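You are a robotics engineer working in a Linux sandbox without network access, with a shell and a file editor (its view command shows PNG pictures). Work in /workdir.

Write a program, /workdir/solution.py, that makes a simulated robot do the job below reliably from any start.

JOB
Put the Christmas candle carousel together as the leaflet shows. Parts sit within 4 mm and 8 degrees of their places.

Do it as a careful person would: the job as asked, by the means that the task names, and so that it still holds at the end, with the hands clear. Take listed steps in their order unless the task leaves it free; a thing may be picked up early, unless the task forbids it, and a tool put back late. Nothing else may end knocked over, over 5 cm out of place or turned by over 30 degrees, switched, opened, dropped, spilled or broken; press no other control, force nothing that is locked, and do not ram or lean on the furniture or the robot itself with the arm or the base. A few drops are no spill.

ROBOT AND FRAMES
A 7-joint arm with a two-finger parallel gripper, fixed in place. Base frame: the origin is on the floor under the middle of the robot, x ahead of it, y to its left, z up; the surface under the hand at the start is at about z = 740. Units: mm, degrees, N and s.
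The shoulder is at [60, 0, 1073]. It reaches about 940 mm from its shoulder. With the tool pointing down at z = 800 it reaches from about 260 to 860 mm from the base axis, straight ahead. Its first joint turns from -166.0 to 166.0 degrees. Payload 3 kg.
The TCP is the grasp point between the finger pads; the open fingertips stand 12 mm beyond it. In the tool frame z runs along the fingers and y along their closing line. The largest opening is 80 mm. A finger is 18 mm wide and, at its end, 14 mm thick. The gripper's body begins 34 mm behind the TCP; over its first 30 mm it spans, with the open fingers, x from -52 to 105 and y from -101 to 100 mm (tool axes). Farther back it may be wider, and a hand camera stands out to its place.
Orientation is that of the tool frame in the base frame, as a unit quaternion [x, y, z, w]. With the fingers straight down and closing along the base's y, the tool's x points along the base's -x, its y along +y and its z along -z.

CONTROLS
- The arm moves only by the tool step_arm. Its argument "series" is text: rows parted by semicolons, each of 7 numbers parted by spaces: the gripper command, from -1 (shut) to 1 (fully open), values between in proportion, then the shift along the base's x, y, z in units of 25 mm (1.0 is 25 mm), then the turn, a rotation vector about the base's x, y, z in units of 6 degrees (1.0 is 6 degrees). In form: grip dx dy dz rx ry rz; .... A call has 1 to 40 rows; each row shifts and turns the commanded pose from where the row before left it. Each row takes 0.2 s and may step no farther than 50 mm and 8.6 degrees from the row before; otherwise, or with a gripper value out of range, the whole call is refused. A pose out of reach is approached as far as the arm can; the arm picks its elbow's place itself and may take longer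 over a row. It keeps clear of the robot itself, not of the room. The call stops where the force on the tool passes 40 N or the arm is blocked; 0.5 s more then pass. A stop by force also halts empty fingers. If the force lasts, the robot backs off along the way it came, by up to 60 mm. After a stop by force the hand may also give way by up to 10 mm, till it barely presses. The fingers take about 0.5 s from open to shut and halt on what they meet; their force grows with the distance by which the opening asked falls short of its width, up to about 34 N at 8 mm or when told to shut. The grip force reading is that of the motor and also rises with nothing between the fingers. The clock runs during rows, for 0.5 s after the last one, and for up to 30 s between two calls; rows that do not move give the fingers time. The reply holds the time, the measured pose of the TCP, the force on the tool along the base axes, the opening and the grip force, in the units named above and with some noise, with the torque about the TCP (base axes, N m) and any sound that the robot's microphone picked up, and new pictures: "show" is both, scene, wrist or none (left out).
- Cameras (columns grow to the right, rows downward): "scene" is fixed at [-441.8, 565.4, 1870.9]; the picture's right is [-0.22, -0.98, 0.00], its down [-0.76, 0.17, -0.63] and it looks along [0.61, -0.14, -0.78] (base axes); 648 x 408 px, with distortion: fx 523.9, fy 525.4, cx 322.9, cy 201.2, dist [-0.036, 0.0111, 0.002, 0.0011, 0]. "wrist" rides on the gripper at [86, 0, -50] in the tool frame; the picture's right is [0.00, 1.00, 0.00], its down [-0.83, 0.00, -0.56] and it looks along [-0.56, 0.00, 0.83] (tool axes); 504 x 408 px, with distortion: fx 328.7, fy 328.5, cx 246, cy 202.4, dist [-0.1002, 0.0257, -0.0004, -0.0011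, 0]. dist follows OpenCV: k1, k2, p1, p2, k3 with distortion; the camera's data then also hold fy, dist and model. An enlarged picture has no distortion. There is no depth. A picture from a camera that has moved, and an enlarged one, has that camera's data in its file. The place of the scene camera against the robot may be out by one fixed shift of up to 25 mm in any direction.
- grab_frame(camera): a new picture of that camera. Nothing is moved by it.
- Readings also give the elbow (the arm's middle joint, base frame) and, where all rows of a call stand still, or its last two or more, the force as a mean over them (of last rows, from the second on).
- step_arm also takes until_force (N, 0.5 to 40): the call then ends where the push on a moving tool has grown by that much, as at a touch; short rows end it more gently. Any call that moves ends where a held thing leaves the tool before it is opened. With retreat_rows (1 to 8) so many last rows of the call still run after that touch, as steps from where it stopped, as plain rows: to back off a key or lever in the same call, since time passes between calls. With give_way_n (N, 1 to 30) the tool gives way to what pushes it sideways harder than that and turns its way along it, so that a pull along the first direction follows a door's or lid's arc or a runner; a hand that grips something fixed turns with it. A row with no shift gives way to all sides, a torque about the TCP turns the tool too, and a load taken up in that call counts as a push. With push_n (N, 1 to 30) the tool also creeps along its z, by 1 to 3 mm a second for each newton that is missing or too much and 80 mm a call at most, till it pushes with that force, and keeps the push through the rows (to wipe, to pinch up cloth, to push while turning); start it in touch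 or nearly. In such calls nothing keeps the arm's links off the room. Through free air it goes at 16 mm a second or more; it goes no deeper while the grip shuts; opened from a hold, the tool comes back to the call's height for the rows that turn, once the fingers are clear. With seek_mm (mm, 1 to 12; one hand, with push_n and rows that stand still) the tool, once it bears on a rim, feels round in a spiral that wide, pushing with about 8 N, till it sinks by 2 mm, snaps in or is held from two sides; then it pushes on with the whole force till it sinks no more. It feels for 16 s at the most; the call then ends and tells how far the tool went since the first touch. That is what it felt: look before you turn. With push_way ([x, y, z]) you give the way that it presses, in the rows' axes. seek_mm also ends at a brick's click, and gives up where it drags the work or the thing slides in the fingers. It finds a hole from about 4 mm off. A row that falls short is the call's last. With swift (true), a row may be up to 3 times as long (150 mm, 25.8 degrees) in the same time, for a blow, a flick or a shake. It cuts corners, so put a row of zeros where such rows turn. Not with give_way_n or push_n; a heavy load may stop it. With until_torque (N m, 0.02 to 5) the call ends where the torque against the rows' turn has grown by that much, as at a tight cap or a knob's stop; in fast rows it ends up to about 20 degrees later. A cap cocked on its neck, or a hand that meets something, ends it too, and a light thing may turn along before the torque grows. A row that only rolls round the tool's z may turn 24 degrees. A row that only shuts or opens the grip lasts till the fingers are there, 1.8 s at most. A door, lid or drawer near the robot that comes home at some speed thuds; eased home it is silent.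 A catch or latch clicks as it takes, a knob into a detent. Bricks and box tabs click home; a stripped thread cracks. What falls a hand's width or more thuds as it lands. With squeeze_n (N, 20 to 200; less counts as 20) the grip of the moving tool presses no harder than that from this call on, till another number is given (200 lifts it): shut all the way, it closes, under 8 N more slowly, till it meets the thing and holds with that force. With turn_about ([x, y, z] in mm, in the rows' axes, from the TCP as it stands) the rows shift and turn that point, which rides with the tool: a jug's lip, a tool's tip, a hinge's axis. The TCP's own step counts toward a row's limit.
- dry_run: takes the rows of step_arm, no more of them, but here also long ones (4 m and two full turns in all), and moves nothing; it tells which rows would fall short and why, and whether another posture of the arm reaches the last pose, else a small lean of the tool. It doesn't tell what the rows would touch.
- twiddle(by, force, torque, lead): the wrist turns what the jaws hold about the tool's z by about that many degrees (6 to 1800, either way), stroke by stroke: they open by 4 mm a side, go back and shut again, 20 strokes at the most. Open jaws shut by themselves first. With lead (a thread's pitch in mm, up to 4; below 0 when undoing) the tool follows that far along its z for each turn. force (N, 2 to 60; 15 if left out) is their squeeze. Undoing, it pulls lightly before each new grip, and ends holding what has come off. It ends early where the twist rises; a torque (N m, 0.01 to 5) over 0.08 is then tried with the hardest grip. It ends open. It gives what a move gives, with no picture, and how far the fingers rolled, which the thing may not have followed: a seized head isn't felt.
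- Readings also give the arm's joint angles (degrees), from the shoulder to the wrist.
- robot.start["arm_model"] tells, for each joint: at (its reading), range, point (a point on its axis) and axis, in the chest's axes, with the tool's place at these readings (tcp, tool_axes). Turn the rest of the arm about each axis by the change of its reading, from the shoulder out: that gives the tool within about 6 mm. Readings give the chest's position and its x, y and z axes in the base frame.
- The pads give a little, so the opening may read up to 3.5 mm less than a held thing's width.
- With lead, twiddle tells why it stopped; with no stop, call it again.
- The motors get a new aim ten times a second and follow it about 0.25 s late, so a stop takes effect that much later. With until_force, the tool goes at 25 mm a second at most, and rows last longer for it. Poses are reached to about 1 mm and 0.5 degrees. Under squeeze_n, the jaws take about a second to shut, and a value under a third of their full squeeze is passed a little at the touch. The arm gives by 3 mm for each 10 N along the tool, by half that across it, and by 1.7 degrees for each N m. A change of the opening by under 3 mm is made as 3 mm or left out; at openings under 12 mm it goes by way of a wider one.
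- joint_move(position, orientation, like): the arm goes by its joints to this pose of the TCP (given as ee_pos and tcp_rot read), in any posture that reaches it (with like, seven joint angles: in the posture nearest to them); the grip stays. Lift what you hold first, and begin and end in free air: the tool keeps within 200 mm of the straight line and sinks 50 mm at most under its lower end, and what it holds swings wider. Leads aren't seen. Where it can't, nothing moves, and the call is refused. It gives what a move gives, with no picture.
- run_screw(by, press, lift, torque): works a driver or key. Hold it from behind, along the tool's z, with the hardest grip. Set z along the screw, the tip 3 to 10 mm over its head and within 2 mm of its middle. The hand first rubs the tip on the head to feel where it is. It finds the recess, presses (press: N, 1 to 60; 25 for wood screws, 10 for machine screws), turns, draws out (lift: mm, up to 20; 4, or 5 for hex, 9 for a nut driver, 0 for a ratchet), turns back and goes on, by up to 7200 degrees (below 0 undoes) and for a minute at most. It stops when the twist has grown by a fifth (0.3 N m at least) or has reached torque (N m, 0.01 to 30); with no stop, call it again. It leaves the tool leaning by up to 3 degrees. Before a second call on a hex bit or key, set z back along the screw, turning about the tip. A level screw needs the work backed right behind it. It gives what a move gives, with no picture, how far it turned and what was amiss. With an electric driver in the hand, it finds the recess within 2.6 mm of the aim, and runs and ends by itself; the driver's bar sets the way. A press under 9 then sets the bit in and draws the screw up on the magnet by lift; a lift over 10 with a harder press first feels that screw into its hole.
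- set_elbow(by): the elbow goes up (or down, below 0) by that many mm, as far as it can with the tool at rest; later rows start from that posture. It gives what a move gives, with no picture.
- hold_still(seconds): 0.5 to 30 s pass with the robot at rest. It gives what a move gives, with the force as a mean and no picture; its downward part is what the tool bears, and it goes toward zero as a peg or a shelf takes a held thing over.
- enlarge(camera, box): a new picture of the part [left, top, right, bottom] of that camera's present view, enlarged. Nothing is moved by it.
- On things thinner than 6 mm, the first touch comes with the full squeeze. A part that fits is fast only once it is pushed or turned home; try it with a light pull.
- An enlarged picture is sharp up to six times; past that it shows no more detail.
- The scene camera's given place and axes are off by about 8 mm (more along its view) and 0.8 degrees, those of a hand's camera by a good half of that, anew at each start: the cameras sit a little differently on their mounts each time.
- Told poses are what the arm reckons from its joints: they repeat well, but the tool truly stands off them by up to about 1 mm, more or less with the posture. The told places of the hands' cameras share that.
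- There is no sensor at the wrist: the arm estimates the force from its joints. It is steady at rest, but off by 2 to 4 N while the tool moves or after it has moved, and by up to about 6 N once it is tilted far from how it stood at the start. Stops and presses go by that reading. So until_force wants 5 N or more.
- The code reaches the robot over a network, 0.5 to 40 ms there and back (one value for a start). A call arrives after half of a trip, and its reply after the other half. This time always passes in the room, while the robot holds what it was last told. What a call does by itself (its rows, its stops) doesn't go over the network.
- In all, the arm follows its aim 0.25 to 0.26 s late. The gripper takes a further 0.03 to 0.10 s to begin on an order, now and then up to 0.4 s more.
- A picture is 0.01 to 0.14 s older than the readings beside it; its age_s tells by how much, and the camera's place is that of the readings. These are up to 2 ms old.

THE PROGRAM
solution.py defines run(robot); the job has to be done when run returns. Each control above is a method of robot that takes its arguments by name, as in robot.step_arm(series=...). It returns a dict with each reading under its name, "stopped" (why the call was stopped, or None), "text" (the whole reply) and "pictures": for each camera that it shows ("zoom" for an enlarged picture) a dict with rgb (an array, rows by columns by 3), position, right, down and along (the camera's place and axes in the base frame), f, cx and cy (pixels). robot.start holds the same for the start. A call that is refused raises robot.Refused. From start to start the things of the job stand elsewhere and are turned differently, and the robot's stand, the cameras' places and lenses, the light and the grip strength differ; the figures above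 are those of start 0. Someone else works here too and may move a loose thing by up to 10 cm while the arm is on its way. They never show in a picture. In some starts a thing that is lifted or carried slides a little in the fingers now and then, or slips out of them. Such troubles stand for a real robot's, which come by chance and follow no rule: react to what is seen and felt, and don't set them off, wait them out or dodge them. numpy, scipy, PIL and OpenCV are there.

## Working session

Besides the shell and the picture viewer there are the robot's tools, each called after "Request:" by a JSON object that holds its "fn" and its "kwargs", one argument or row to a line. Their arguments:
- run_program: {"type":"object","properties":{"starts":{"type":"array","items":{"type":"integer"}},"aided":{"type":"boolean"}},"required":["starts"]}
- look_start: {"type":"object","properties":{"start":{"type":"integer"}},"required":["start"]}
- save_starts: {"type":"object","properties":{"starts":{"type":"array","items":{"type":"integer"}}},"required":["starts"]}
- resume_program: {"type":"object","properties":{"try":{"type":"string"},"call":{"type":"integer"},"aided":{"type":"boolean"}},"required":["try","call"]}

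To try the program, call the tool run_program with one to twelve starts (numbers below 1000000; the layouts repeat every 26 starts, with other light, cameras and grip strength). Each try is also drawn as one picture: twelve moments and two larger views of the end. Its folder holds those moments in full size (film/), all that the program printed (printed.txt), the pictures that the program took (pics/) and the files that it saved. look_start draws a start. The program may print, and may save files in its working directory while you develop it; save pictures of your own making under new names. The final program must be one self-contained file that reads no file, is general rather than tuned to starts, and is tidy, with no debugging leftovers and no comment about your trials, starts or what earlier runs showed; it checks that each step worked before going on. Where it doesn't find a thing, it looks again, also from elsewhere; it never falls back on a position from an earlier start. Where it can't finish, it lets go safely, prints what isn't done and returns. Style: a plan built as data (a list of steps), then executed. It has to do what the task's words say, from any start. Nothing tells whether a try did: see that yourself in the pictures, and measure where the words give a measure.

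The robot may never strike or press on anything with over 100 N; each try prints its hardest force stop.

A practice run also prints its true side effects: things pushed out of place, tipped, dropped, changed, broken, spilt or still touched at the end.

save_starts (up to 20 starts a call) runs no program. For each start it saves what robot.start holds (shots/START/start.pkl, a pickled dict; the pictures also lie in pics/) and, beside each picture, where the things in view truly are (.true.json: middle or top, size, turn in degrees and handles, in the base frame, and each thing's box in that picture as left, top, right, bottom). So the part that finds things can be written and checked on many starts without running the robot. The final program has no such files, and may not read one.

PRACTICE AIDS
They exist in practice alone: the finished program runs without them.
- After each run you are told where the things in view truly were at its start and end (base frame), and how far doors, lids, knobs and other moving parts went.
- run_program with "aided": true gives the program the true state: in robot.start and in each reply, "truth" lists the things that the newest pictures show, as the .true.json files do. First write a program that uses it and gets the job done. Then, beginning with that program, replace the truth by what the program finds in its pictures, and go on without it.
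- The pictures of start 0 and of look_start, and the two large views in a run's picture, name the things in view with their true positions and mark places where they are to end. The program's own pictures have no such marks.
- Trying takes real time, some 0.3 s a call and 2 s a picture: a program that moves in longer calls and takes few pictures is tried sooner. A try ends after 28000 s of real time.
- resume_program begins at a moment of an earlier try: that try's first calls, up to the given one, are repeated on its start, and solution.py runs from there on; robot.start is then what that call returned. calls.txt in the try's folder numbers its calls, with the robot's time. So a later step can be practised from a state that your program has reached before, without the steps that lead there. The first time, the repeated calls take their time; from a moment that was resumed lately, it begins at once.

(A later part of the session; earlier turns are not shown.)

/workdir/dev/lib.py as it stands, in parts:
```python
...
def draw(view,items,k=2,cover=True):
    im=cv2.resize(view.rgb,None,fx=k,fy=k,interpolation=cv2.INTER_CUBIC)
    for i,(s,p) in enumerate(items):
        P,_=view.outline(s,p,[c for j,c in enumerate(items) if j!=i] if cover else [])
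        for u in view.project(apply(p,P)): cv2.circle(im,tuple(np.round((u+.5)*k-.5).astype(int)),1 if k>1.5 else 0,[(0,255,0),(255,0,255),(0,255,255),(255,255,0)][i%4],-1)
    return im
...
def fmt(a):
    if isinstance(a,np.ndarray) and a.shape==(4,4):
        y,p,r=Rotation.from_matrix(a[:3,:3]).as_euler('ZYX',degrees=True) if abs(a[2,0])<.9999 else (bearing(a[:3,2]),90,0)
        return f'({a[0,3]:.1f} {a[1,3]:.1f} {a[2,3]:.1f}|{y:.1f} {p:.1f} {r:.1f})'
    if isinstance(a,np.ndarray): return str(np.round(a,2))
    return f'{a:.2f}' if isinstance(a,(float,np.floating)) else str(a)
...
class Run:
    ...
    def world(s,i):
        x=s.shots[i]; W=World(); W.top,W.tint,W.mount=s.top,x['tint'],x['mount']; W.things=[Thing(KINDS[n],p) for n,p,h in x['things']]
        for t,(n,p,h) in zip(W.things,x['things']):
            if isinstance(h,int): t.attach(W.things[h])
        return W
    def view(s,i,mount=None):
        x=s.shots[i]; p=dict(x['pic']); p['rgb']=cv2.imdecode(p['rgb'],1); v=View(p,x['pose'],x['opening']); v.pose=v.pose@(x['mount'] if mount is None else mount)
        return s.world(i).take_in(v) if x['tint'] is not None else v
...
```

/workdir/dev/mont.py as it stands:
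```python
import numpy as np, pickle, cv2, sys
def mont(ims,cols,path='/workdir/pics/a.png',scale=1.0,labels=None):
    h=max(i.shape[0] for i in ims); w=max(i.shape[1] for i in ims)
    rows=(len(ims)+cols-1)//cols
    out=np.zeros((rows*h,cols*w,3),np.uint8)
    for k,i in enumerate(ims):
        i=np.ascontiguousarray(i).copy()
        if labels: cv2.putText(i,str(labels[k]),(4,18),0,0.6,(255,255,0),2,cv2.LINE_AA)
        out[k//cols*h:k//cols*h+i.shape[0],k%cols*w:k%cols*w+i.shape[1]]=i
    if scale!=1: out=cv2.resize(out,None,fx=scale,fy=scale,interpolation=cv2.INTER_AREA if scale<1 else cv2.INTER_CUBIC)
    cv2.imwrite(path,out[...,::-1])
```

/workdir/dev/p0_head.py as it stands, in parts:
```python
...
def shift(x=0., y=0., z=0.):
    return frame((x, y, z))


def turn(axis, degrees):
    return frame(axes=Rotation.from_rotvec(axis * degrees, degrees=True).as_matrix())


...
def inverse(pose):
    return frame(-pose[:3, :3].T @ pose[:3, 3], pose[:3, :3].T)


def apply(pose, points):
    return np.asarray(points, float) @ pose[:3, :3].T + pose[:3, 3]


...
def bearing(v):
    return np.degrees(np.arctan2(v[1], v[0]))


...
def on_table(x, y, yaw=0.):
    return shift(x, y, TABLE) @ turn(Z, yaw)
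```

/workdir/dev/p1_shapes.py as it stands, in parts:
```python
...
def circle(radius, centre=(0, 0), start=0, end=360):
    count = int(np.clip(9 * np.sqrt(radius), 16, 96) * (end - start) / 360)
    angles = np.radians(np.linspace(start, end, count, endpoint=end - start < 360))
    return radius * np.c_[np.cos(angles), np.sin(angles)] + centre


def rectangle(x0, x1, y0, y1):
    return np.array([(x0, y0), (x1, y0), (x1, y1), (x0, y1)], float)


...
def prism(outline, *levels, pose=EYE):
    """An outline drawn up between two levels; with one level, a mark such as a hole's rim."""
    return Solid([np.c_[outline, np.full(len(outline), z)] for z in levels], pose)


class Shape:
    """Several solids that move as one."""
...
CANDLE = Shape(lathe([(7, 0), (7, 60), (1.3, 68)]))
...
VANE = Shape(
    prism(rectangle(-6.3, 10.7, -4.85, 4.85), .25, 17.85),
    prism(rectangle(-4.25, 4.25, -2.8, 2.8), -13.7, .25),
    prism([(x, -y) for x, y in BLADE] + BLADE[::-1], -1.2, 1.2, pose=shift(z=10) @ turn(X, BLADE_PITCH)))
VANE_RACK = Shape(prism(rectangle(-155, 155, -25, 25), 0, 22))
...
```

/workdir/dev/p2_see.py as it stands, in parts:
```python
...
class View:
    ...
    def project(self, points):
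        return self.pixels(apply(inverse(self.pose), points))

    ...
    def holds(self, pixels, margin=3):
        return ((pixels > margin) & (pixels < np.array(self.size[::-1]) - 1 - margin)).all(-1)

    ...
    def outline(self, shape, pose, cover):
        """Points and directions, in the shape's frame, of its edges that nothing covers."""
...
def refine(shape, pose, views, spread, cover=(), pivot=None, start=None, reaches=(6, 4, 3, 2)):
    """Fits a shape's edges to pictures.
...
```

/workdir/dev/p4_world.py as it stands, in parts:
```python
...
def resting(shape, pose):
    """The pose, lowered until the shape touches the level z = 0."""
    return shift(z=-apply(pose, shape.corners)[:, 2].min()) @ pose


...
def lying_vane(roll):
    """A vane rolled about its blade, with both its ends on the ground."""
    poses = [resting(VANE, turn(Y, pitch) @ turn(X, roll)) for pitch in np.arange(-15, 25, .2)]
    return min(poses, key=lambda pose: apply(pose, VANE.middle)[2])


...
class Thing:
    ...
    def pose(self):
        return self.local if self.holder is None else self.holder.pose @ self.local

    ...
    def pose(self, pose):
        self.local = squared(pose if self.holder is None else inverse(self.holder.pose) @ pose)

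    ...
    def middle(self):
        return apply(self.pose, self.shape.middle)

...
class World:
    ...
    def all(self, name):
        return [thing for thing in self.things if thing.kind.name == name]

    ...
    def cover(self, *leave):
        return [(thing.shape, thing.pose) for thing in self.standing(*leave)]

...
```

```bash
cd /workdir/dev && for d in ../runs/018_start* ../runs/019_start*; do echo -n "${d##*start}: "; grep "find vane (" $d/log.txt | awk '$1<110' | sed 's/.*|//; s/)//' | awk '{printf "%s/%s(%s) ", $2,$3,$4}'; echo; done
```

```text
0: -6.8/-80.0(0.82) -6.8/-79.9(0.76) -9.3/-89.9(0.78) 2.8/-0.1(0.69) -9.4/-90.0(0.76) -9.4/-89.9(0.67) 
1: -6.8/-80.0(0.79) -9.4/-89.9(0.77) -9.5/-89.9(0.78) -9.4/-90.0(0.78) -6.8/-79.9(0.73) -9.4/-89.9(0.69) 
10: -9.4/-90.0(0.79) -6.8/-80.1(0.78) 2.9/-0.0(0.71) -9.4/-90.0(0.77) -9.5/-90.0(0.76) -0.1/-28.0(0.73) 
11: -9.4/-90.0(0.80) -6.8/-79.9(0.68) -6.8/-79.9(0.67) -6.8/-80.0(0.66) -9.4/-89.9(0.62) -9.4/-90.0(0.62) 
12: 2.8/-0.1(0.66) -9.5/-89.9(0.69) -9.4/-89.9(0.65) -9.4/-89.9(0.63) -6.7/-80.0(0.67) 10.1/-44.9(0.55) 
2: -9.4/-90.0(0.81) -9.4/-90.0(0.76) -9.4/-90.0(0.76) -9.4/-90.0(0.77) -9.3/-90.1(0.77) -9.4/-90.0(0.74) 
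4: -6.9/-80.0(0.80) -9.4/-90.0(0.81) -6.9/-79.9(0.78) -9.5/-89.9(0.81) -7.0/-80.0(0.72) -9.4/-89.9(0.70) 
5: -9.4/-90.0(0.82) 2.9/-0.0(0.70) -6.8/-80.0(0.75) -6.8/-80.1(0.72) -9.4/-89.9(0.68) -9.4/-89.8(0.68) 
6: -6.8/-80.0(0.76) 2.5/0.1(0.62) -9.4/-90.0(0.66) -9.5/-90.1(0.66) -9.4/-90.0(0.68) -9.4/-90.0(0.59) 
7: -9.4/-90.0(0.70) -6.8/-79.9(0.66) -9.4/-90.1(0.63) -9.6/-89.9(0.59) -9.4/-90.0(0.61) -9.5/-89.9(0.52) 
8: -6.7/-80.0(0.81) -6.8/-79.9(0.80) 2.8/-0.2(0.72) -9.3/-90.0(0.77) -9.4/-90.0(0.76) -9.4/-90.0(0.72) 
9: -6.8/-79.9(0.81) -9.4/-89.9(0.75) -9.4/-89.9(0.75) -9.4/-89.9(0.73) -9.4/-90.0(0.70) -9.4/-89.8(0.66) 
13: -6.8/-79.9(0.74) -9.4/-89.9(0.76) -9.4/-90.0(0.72) -6.8/-80.2(0.65) -9.4/-90.0(0.61) 2.9/-0.2(0.55) 
14: -9.5/-90.0(0.84) -9.4/-90.1(0.83) -9.4/-90.0(0.80) -9.5/-90.0(0.76) -6.9/-80.0(0.78) -9.3/-90.0(0.72) 
15: -9.4/-90.0(0.80) -9.4/-89.9(0.73) -6.8/-79.9(0.70) -6.8/-79.9(0.65) -9.4/-90.0(0.64) -9.4/-90.1(0.57) 
16: -6.8/-79.9(0.68) -6.7/-80.0(0.65) -9.4/-90.1(0.61) -6.8/-80.0(0.62) -9.4/-90.1(0.56) 9.9/-45.0(0.53) 
17: -6.9/-80.0(0.77) -9.4/-90.0(0.77) -9.4/-89.9(0.75) -6.9/-80.1(0.71) -9.4/-89.9(0.71) -9.4/-90.0(0.73) 
18: -9.4/-90.0(0.83) -6.7/-80.0(0.79) -9.5/-90.0(0.76) -9.5/-90.0(0.71) -9.4/-89.9(0.71) -9.4/-89.8(0.69) 
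19: 2.5/-0.1(0.72) -6.8/-79.9(0.76) -6.8/-80.1(0.71) -6.7/-79.8(0.64) -9.4/-90.0(0.60) -6.8/-80.0(0.61) 
20: 2.5/-0.1(0.71) -9.4/-90.0(0.78) -9.4/-90.0(0.72) 2.5/-0.2(0.67) -9.4/-90.0(0.76) -9.5/-90.0(0.70) 
21: -9.5/-90.0(0.85) -6.8/-80.0(0.85) -9.4/-90.0(0.80) -9.4/-90.0(0.79) -9.4/-90.0(0.80) -6.8/-80.0(0.73) 
22: -6.8/-80.0(0.72) -9.4/-90.0(0.68) -9.5/-90.0(0.65) -9.4/-90.0(0.63) -6.7/-79.9(0.61) -9.4/-90.1(0.59) 
23: -9.5/-90.0(0.81) -9.3/-90.2(0.79) -6.9/-79.9(0.79) -6.8/-80.0(0.77) -9.4/-90.0(0.79) -9.5/-89.9(0.73) 
3: -9.4/-90.0(0.75) -9.4/-90.1(0.76) -9.3/-90.0(0.69) -9.4/-90.1(0.68) -9.4/-90.0(0.63) 10.0/-45.0(0.58) 
```

View /workdir/pics/a.png

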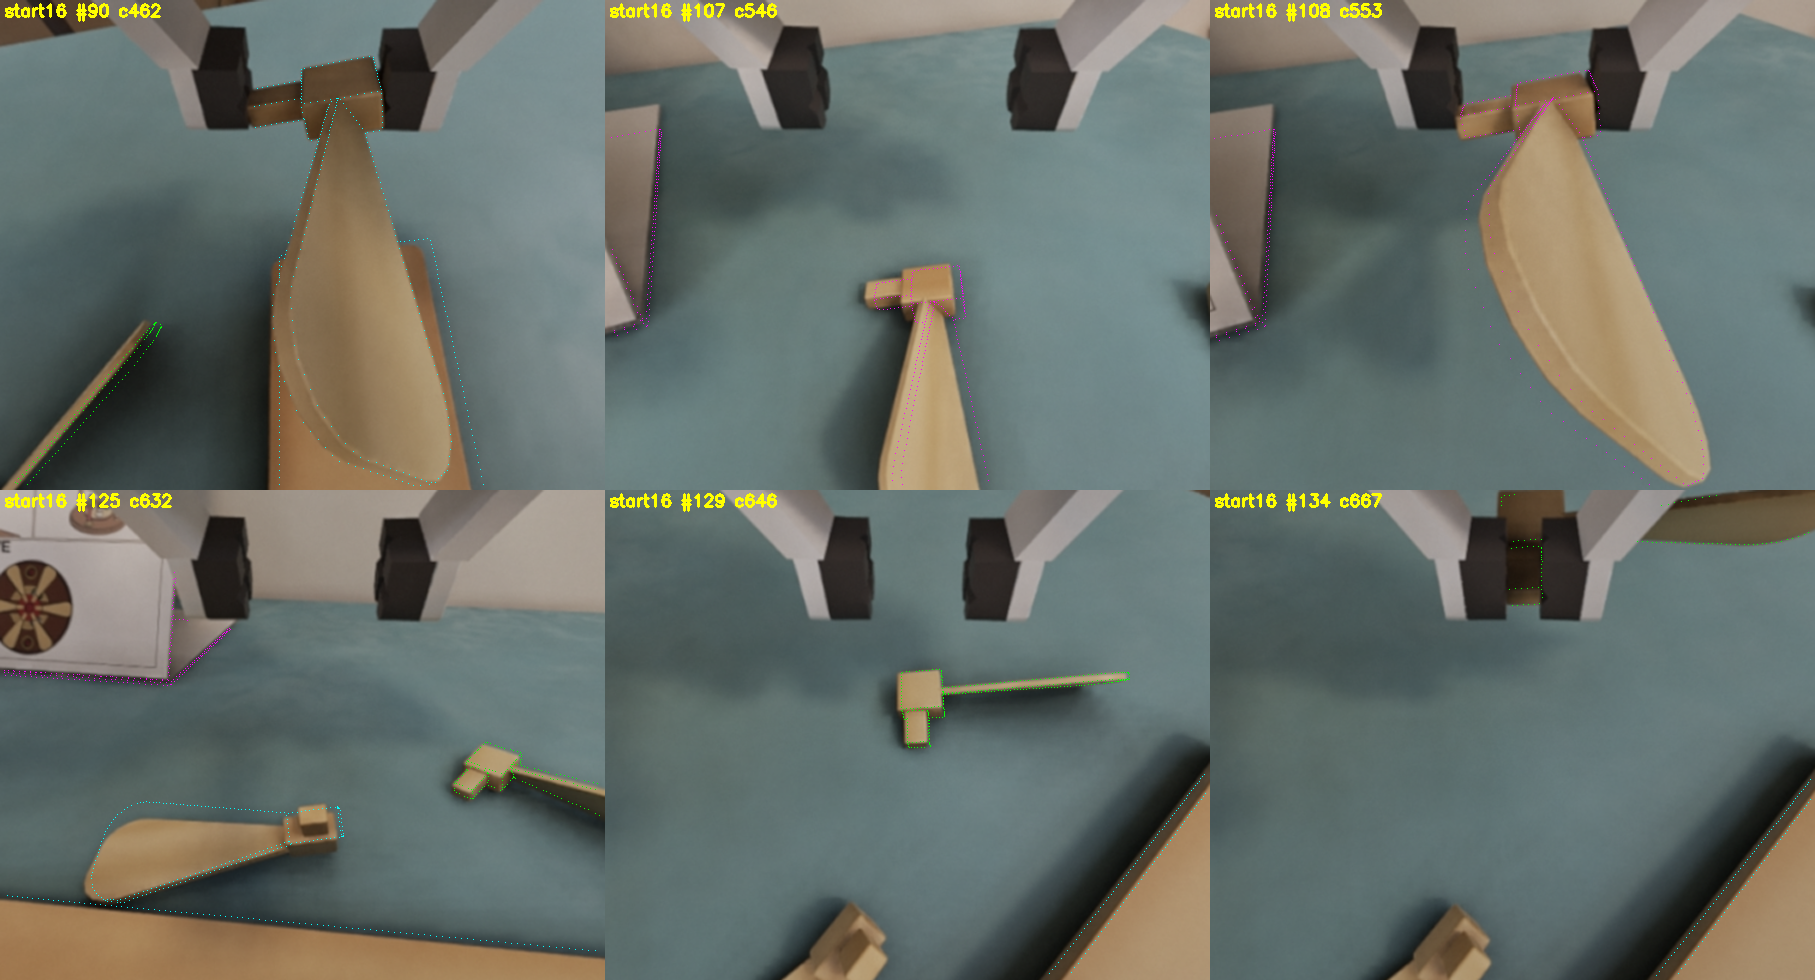

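```bash
cd /workdir/dev; cat > t3.py <<'EOF'
from lib import *
ims=[]
for name,c in (('019_start16',(725,285)),('018_start12',None),('019_start3',None)):
    r=Run(name); W=r.world(15)
    t=min(W.all('vane'),key=lambda t:abs(t.pose[2,1]+.7)); print(name,fmt(t.pose))
    vs=[r.view(i) for i in range(len(r.shots)) if r.shots[i]['tint'] is not None and i>13 and any(n=='vane' and np.linalg.norm(p[:2,3]-t.pose[:2,3])<20 and h is None for n,p,h in r.shots[i]['things'])][:0]
    sh=[i for i,x in enumerate(r.shots) if any(n=='vane' and np.linalg.norm(p[:2,3]-t.pose[:2,3])<12 for n,p,h in x['things']) or i<14]
    sh.sort(key=lambda i:np.linalg.norm(r.shots[i]['pic']['position']-t.middle))
    vs=[]
    for i in sh:
        v=r.view(i,W.mount)
        if v.holds(v.project(t.middle),40) and all(np.linalg.norm(v.eye-u.eye)>40 for u in vs) and not any(h=='hand' for n,p,h in r.shots[i]['things']): vs.append(v)
        if len(vs)==4: break
    res=[]
    for roll in range(-180,180,15):
        p=on_table(0,0,bearing(t.pose[:3,0]))@lying_vane(roll); p=shift(*(t.middle-apply(p,VANE.middle))[:2])@p
        f=refine(VANE,p,vs,[6,6,3,8,8,8],W.cover(t),reaches=(12,8,5,3,2)); res.append((f.support,roll,f.pose))
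    res.sort(key=lambda a:-a[0])
    for s,roll,p in res[:3]: print('  ',round(s,2),roll,fmt(p),round(apply(p,VANE.corners)[:,2].min(),1))
    for v in vs[:2]:
        u=v.project(t.middle)*3; im=draw(v,[(VANE,res[0][2])],3); x,y=int(np.clip(u[0]-250,0,1012)),int(np.clip(u[1]-200,0,824)); ims.append(im[y:y+400,x:x+500][::-1,::-1])
print([fmt(lying_vane(a)) for a in (152,165,180,-45,-60,90,75,110)])
mont(ims,3)
EOF
python3 t3.py
```

```text
019_start16 (746.8 269.7 752.2|144.4 9.9 -45.0)
   0.47 -45 (743.8 268.8 746.9|146.9 6.5 -26.7) 733.0
   0.42 -30 (744.0 268.1 748.7|146.1 9.3 -26.6) 734.7
   0.37 165 (741.4 263.1 762.5|148.9 3.7 158.6) 743.5
018_start12 (702.3 139.5 753.3|-60.6 13.1 -33.5)
   0.66 -15 (702.4 140.8 753.5|-60.3 13.7 -31.7) 739.8
   0.66 -30 (702.3 140.8 753.5|-60.5 13.5 -33.1) 739.8
   0.65 -45 (702.3 140.8 753.4|-60.6 13.3 -33.9) 739.8
019_start3 (244.6 256.6 743.9|-5.5 7.5 -28.9)
   0.69 -30 (245.2 256.4 744.4|-5.7 8.7 -28.9) 730.6
   0.68 -45 (245.2 256.0 745.0|-5.6 9.6 -29.7) 731.2
   0.67 -15 (245.2 256.6 745.0|-5.6 8.8 -28.1) 731.1
['(0.0 0.0 19.1|0.0 6.4 152.0)', '(0.0 0.0 19.1|0.0 3.2 165.0)', '(0.0 0.0 18.0|0.0 -1.6 180.0)', '(0.0 0.0 12.3|0.0 10.0 -45.0)', '(0.0 0.0 9.5|0.0 2.8 -60.0)', '(0.0 0.0 5.8|0.0 -9.4 90.0)', '(0.0 0.0 6.8|-0.0 -7.6 75.0)', '(0.0 0.0 11.2|0.0 -4.8 110.0)']
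```

View /workdir/pics/a.png

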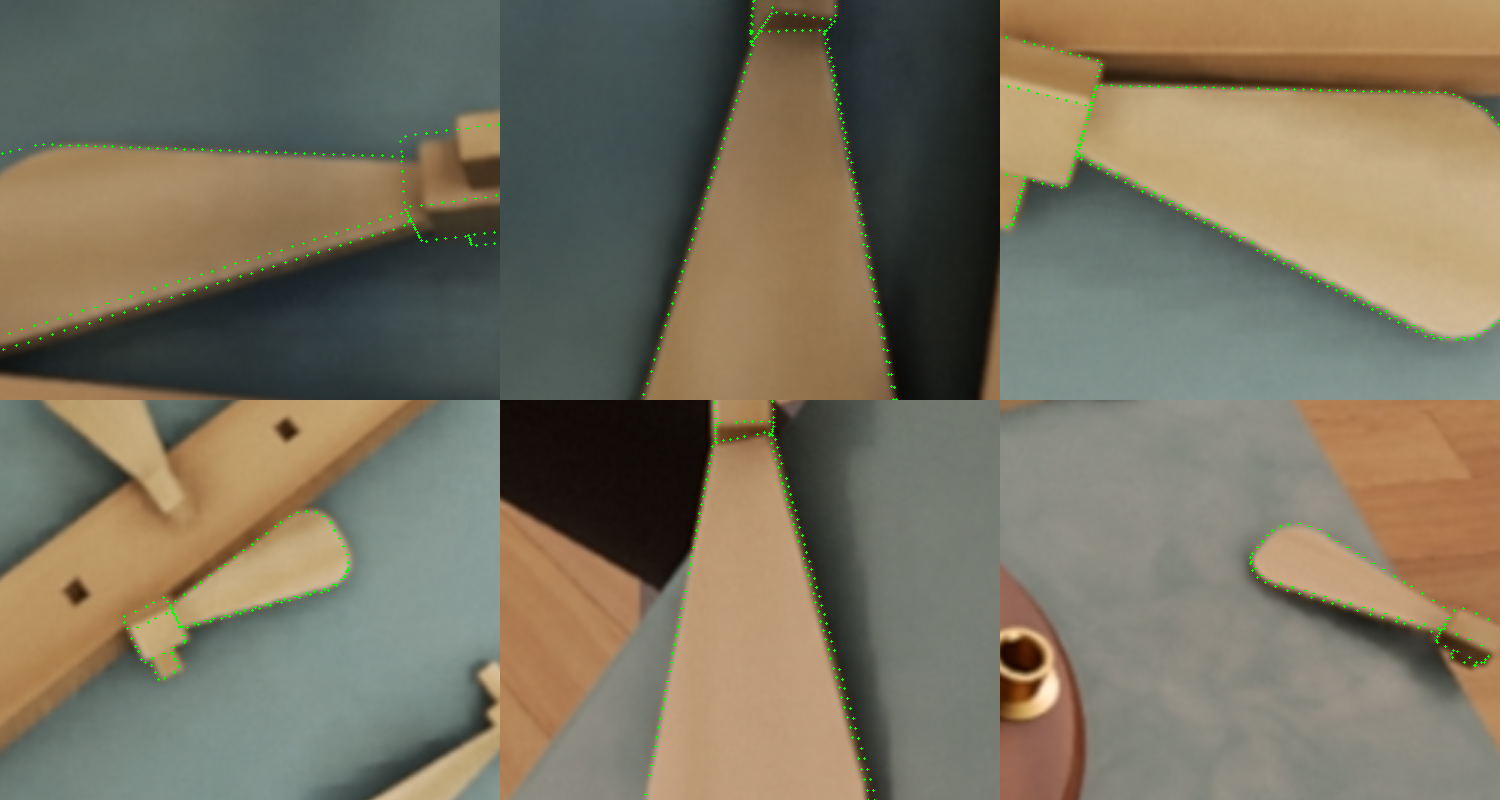

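```bash
cd /workdir/dev && cat > t4.py <<'EOF'
from lib import *
r=Run('019_start16'); i0=[min(range(len(r.shots)),key=lambda i:abs(r.shots[i]['call']-c)) for c in (632,842,873,700)]
vs=[r.view(i) for i in i0]; W=r.world(i0[1]); t=min(W.all('vane'),key=lambda t:np.linalg.norm(t.middle[:2]-(725,285)))
res=[]
for roll,dx,dy in product((152,165,180),(-6,-3,0,3,6),(-6,-3,0,3,6)):
    p=on_table(0,0,146)@lying_vane(roll); p=shift(*(t.middle-apply(p,VANE.middle))[:2])@shift(dx,dy)@p
    f=refine(VANE,p,vs[:1],[6,6,1,5,5,8],W.cover(t),reaches=(12,8,5,3,2)); res.append((f.support,roll,f.pose))
res.sort(key=lambda a:-a[0])
for s,roll,p in res[:4]: print('  ',round(s,2),roll,fmt(p),round(apply(p,VANE.corners)[:,2].min(),1))
for v in vs[1:]:
    f=max((refine(VANE,shift(dx,dy)@res[0][2],[v],[6,6,1,5,5,8],W.cover(t),reaches=(12,8,5,3,2)) for dx in (-5,0,5) for dy in (-5,0,5)),key=lambda f:f.support); print(fmt(f.pose),round(f.support,2))
EOF
python3 t4.py
```

```text
   0.82 152 (741.2 263.4 759.5|145.8 6.5 151.5) 740.2
   0.81 152 (741.1 263.3 759.6|145.8 6.6 151.5) 740.2
   0.81 152 (741.1 263.3 759.6|145.8 6.6 151.5) 740.2
   0.81 152 (741.2 263.4 759.6|145.8 6.6 151.5) 740.2
(743.1 263.9 758.5|146.4 5.6 151.1) 0.81
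(740.5 259.9 759.3|147.7 6.5 151.5) 0.69
(746.0 262.0 759.1|145.5 5.6 152.4) 0.72
```

```bash
cd /workdir/dev && python3 -c "
from lib import *
c=np.array([29.2,0,8.2]); out=[]
for roll in range(-180,180,8):
    out.append((roll,round(min(apply(resting(VANE,turn(Y,p)@turn(X,roll)),c)[2] for p in np.arange(-15,25,.3)),1)))
print(' '.join(f'{a}:{b}' for a,b in out))
"
```

```text
-180:10.7 -172:12.0 -164:13.0 -156:13.9 -148:14.4 -140:14.7 -132:14.6 -124:14.3 -116:13.7 -108:13.1 -100:12.1 -92:10.9 -84:10.6 -76:11.0 -68:11.6 -60:12.2 -52:12.7 -44:13.0 -36:13.2 -28:13.5 -20:14.4 -12:15.4 -4:16.2 4:17.1 12:17.8 20:18.2 28:18.4 36:18.1 44:17.5 52:16.7 60:15.5 68:14.2 76:12.6 84:11.3 92:10.7 100:10.9 108:10.9 116:10.6 124:10.2 132:9.7 140:9.3 148:8.9 156:8.9 164:9.5 172:10.0
```

```bash
cd /workdir/dev && cat > st.py <<'EOF'
import glob,sys,re
from collections import Counter
C=Counter()
for d in sorted(glob.glob(f'/workdir/runs/{sys.argv[1]}_start*')):
    part=None; side=''
    for l in open(d+'/log.txt'):
        w=l.split()
        if len(w)>2 and w[1]=='move':
            part=w[2]; a=re.findall(r'\|(-?[\d.]+)',l); side='' if part!='vane' else ' away' if abs((float(a[0])-float(a[1])+180)%360-180)>90 else ' toward'
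        if len(w)>2 and w[1]=='inserted' and float(w[2])<2.5: C[part+side,l[l.index('['):l.index(']')+1].replace(' ',',').replace(',,',',')]+=1
for k,v in sorted(C.items()): print(k[0],k[1],v,end='; ')
EOF
python3 st.py 019; echo; cat > r_fit.py <<'EOF'
from lib import *
def rack(l=155,w=25,h=22,sx=3.5,sy=5,r=3,p=52):
    out=np.vstack([circle(r,(a*(l-r),b*(w-r)),s,s+90)[[0,1,2,-1]] for a,b,s in ((1,1,0),(-1,1,90),(-1,-1,180),(1,-1,270))])
    return Shape(prism(out,0,h),*(prism(rectangle(-sx,sx,-sy,sy)+(p*(k-2.5),0),h) for k in range(6)))
data=[]
for s in (3,13,15,16,17,18,19,22):
    r=Run(f'019_start{s}'); W=r.world(15); t=W.all('vane rack')[0]
    idx=sorted(range(4,min(len(r.shots),130)),key=lambda i:np.linalg.norm(r.shots[i]['pic']['position']-t.middle)); vs=[]
    for i in idx:
        if any(h=='hand' for n,p,h in r.shots[i]['things']): continue
        v=r.view(i,W.mount)
        if len(v.outline(VANE_RACK,t.pose,[])[0])>150 and all(np.linalg.norm(v.eye-u.eye)>90 for u in vs): vs.append(v)
        if len(vs)==4: break
    data.append((vs,t.pose))
def score(P,poses,reaches=(3,2,2)):
    sh=rack(**P); F=[refine(sh,p,vs,[4,4,0,0,0,2],reaches=reaches) for (vs,_),p in zip(data,poses)]
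    return np.mean([f.support for f in F]),[f.pose for f in F]
P=dict(l=155,w=25,h=22,sx=3.5,sy=5,r=3,p=52)
best,poses=score(P,[p for v,p in data],(12,8,5,3,2)); print(best,[np.round(inverse(a[1])@b[:,3],1)[:2].tolist() for a,b in zip(data,poses)])
for it in range(3):
    for k in P:
        ds=np.array([-1,-.5,0,.5,1])*(.3 if k=='p' else 1); sc=[score({**P,k:P[k]+d},poses)[0] for d in ds]
        a,b,c=np.polyfit(ds,sc,2); P[k]+=float(np.clip(-b/2/a,ds[0],ds[-1])) if a<0 else float(ds[np.argmax(sc)])
    best,poses=score(P,poses); print(round(best,4),{k:round(v,2) for k,v in P.items()},flush=True)
EOF
time python3 r_fit.py
```

```text
bridge [0,0] 12; candle [-1.4,0.,] 1; candle [-2.8,0.,] 1; candle [0,0] 15; candle [1.4,0.,] 8; candle [2.8,0.,] 1; hub [0,0] 12; post [0,0] 24; snowman [0,0] 12; tree [0,0] 24; turntable [0,0] 12; vane away [-1.4,0.,] 1; vane away [0,0] 7; vane away [1.4,0.,] 1; vane toward [,0.,-1.4] 1; vane toward [-1.4,0.,] 1; vane toward [0,0] 45; vane toward [1.4,0.,] 1; 
0.6165149696447454 [[0.5, -0.0], [1.0, -1.1], [-0.7, -0.4], [0.3, -0.6], [0.1, -0.9], [0.1, -0.0], [0.5, -0.1], [0.2, -1.6]]
0.6347 {'l': 154.7, 'w': 24.98, 'h': 21.89, 'sx': 3.06, 'sy': 4.55, 'r': 4.0, 'p': 51.9}
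0.6345 {'l': 154.8, 'w': 25.0, 'h': 21.86, 'sx': 3.02, 'sy': 4.46, 'r': 3.93, 'p': 51.91}
0.6343 {'l': 154.83, 'w': 25.0, 'h': 21.86, 'sx': 2.98, 'sy': 4.46, 'r': 3.96, 'p': 51.92}
real	0m17.323s
user	0m17.164s
sys	0m0.519s
```

```bash
cd /workdir/dev && cat > c_fit.py <<'EOF'
from lib import *
data=[]
for s in (3,13,14,15,16,17,18,19,20,21,22,23):
    r=Run(f'019_start{s}'); L=[l.split() for l in open(r.dir+'/log.txt')]; prev=False; row=[]
    for i,x in enumerate(r.shots):
        h=[p for n,p,hh in x['things'] if hh=='hand' and n=='candle']
        if h and not prev and any(hh=='hand' for n,p,hh in r.shots[i+2]['things']):
            y=r.shots[i+2]; p=[p for n,p,hh in y['things'] if hh=='hand'][0]; loc=inverse(y['pose'])@p
            first=next(w for w in L if w[1]=='inserted' and int(w[0])>y['call'])
            row.append(f"{loc[:3,3].round(1)} top{apply(loc,(0,0,48))[0]:.1f} {'ok' if float(first[2])<2.5 else 'MISS'}")
            data.append((r.view(i+1),[p for n,p,hh in r.shots[i+1]['things'] if hh=='hand'][0]))
        prev=bool(h)
    print(s,' | '.join(row))
ims=[draw(v,[(CANDLE,p)],3)[::-1,::-1][0:620,560:980] for v,p in data[:8:2]]
mont(ims,4)
EOF
python3 c_fit.py
```

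```text
3 [ 2.  -0.  48.3] top-0.2 ok | [ 1.8  0.2 47.9] top-1.0 ok
13 [ 3.3  0.8 47.1] top1.9 ok | [-0.8  0.5 50.7] top-0.3 MISS
14 [-0.7  0.6 50.2] top0.2 ok | [-0.5  0.4 50.6] top0.7 ok
15 [-0.6 -0.4 50.9] top-0.5 MISS | [-2.2 -0.5 52. ] top-0.8 MISS
16 [ 2.3  0.6 46.8] top0.8 ok | [ 0.6  0.5 48.4] top-0.9 ok
17 [-0.1  0.6 49.5] top-0.0 MISS | [-0.8  0.4 50.9] top-1.0 MISS
18 [ 0.3  0.2 51.1] top0.9 MISS | [-2.9 -0.1 52.8] top-1.0 MISS
19 [ 1.7  0.4 49.6] top1.4 ok | [-0.6  0.2 51.5] top0.5 MISS
20 [ 3.8  0.3 47.3] top2.4 MISS | [ 0.5  0.5 49. ] top0.9 ok | [-0.5  0.1 51.3] top1.4 ok
21 [ 1.6 -0.4 48.1] top0.7 ok | [-1.5 -0.3 50.7] top-0.3 ok
22 [ 1.9  1.5 48.7] top0.2 ok | [-1.9  0.8 51.7] top-1.0 MISS
23 [ 2.1  0.3 46.4] top1.0 ok | [ 1.2  0.3 48.4] top-0.2 ok
```

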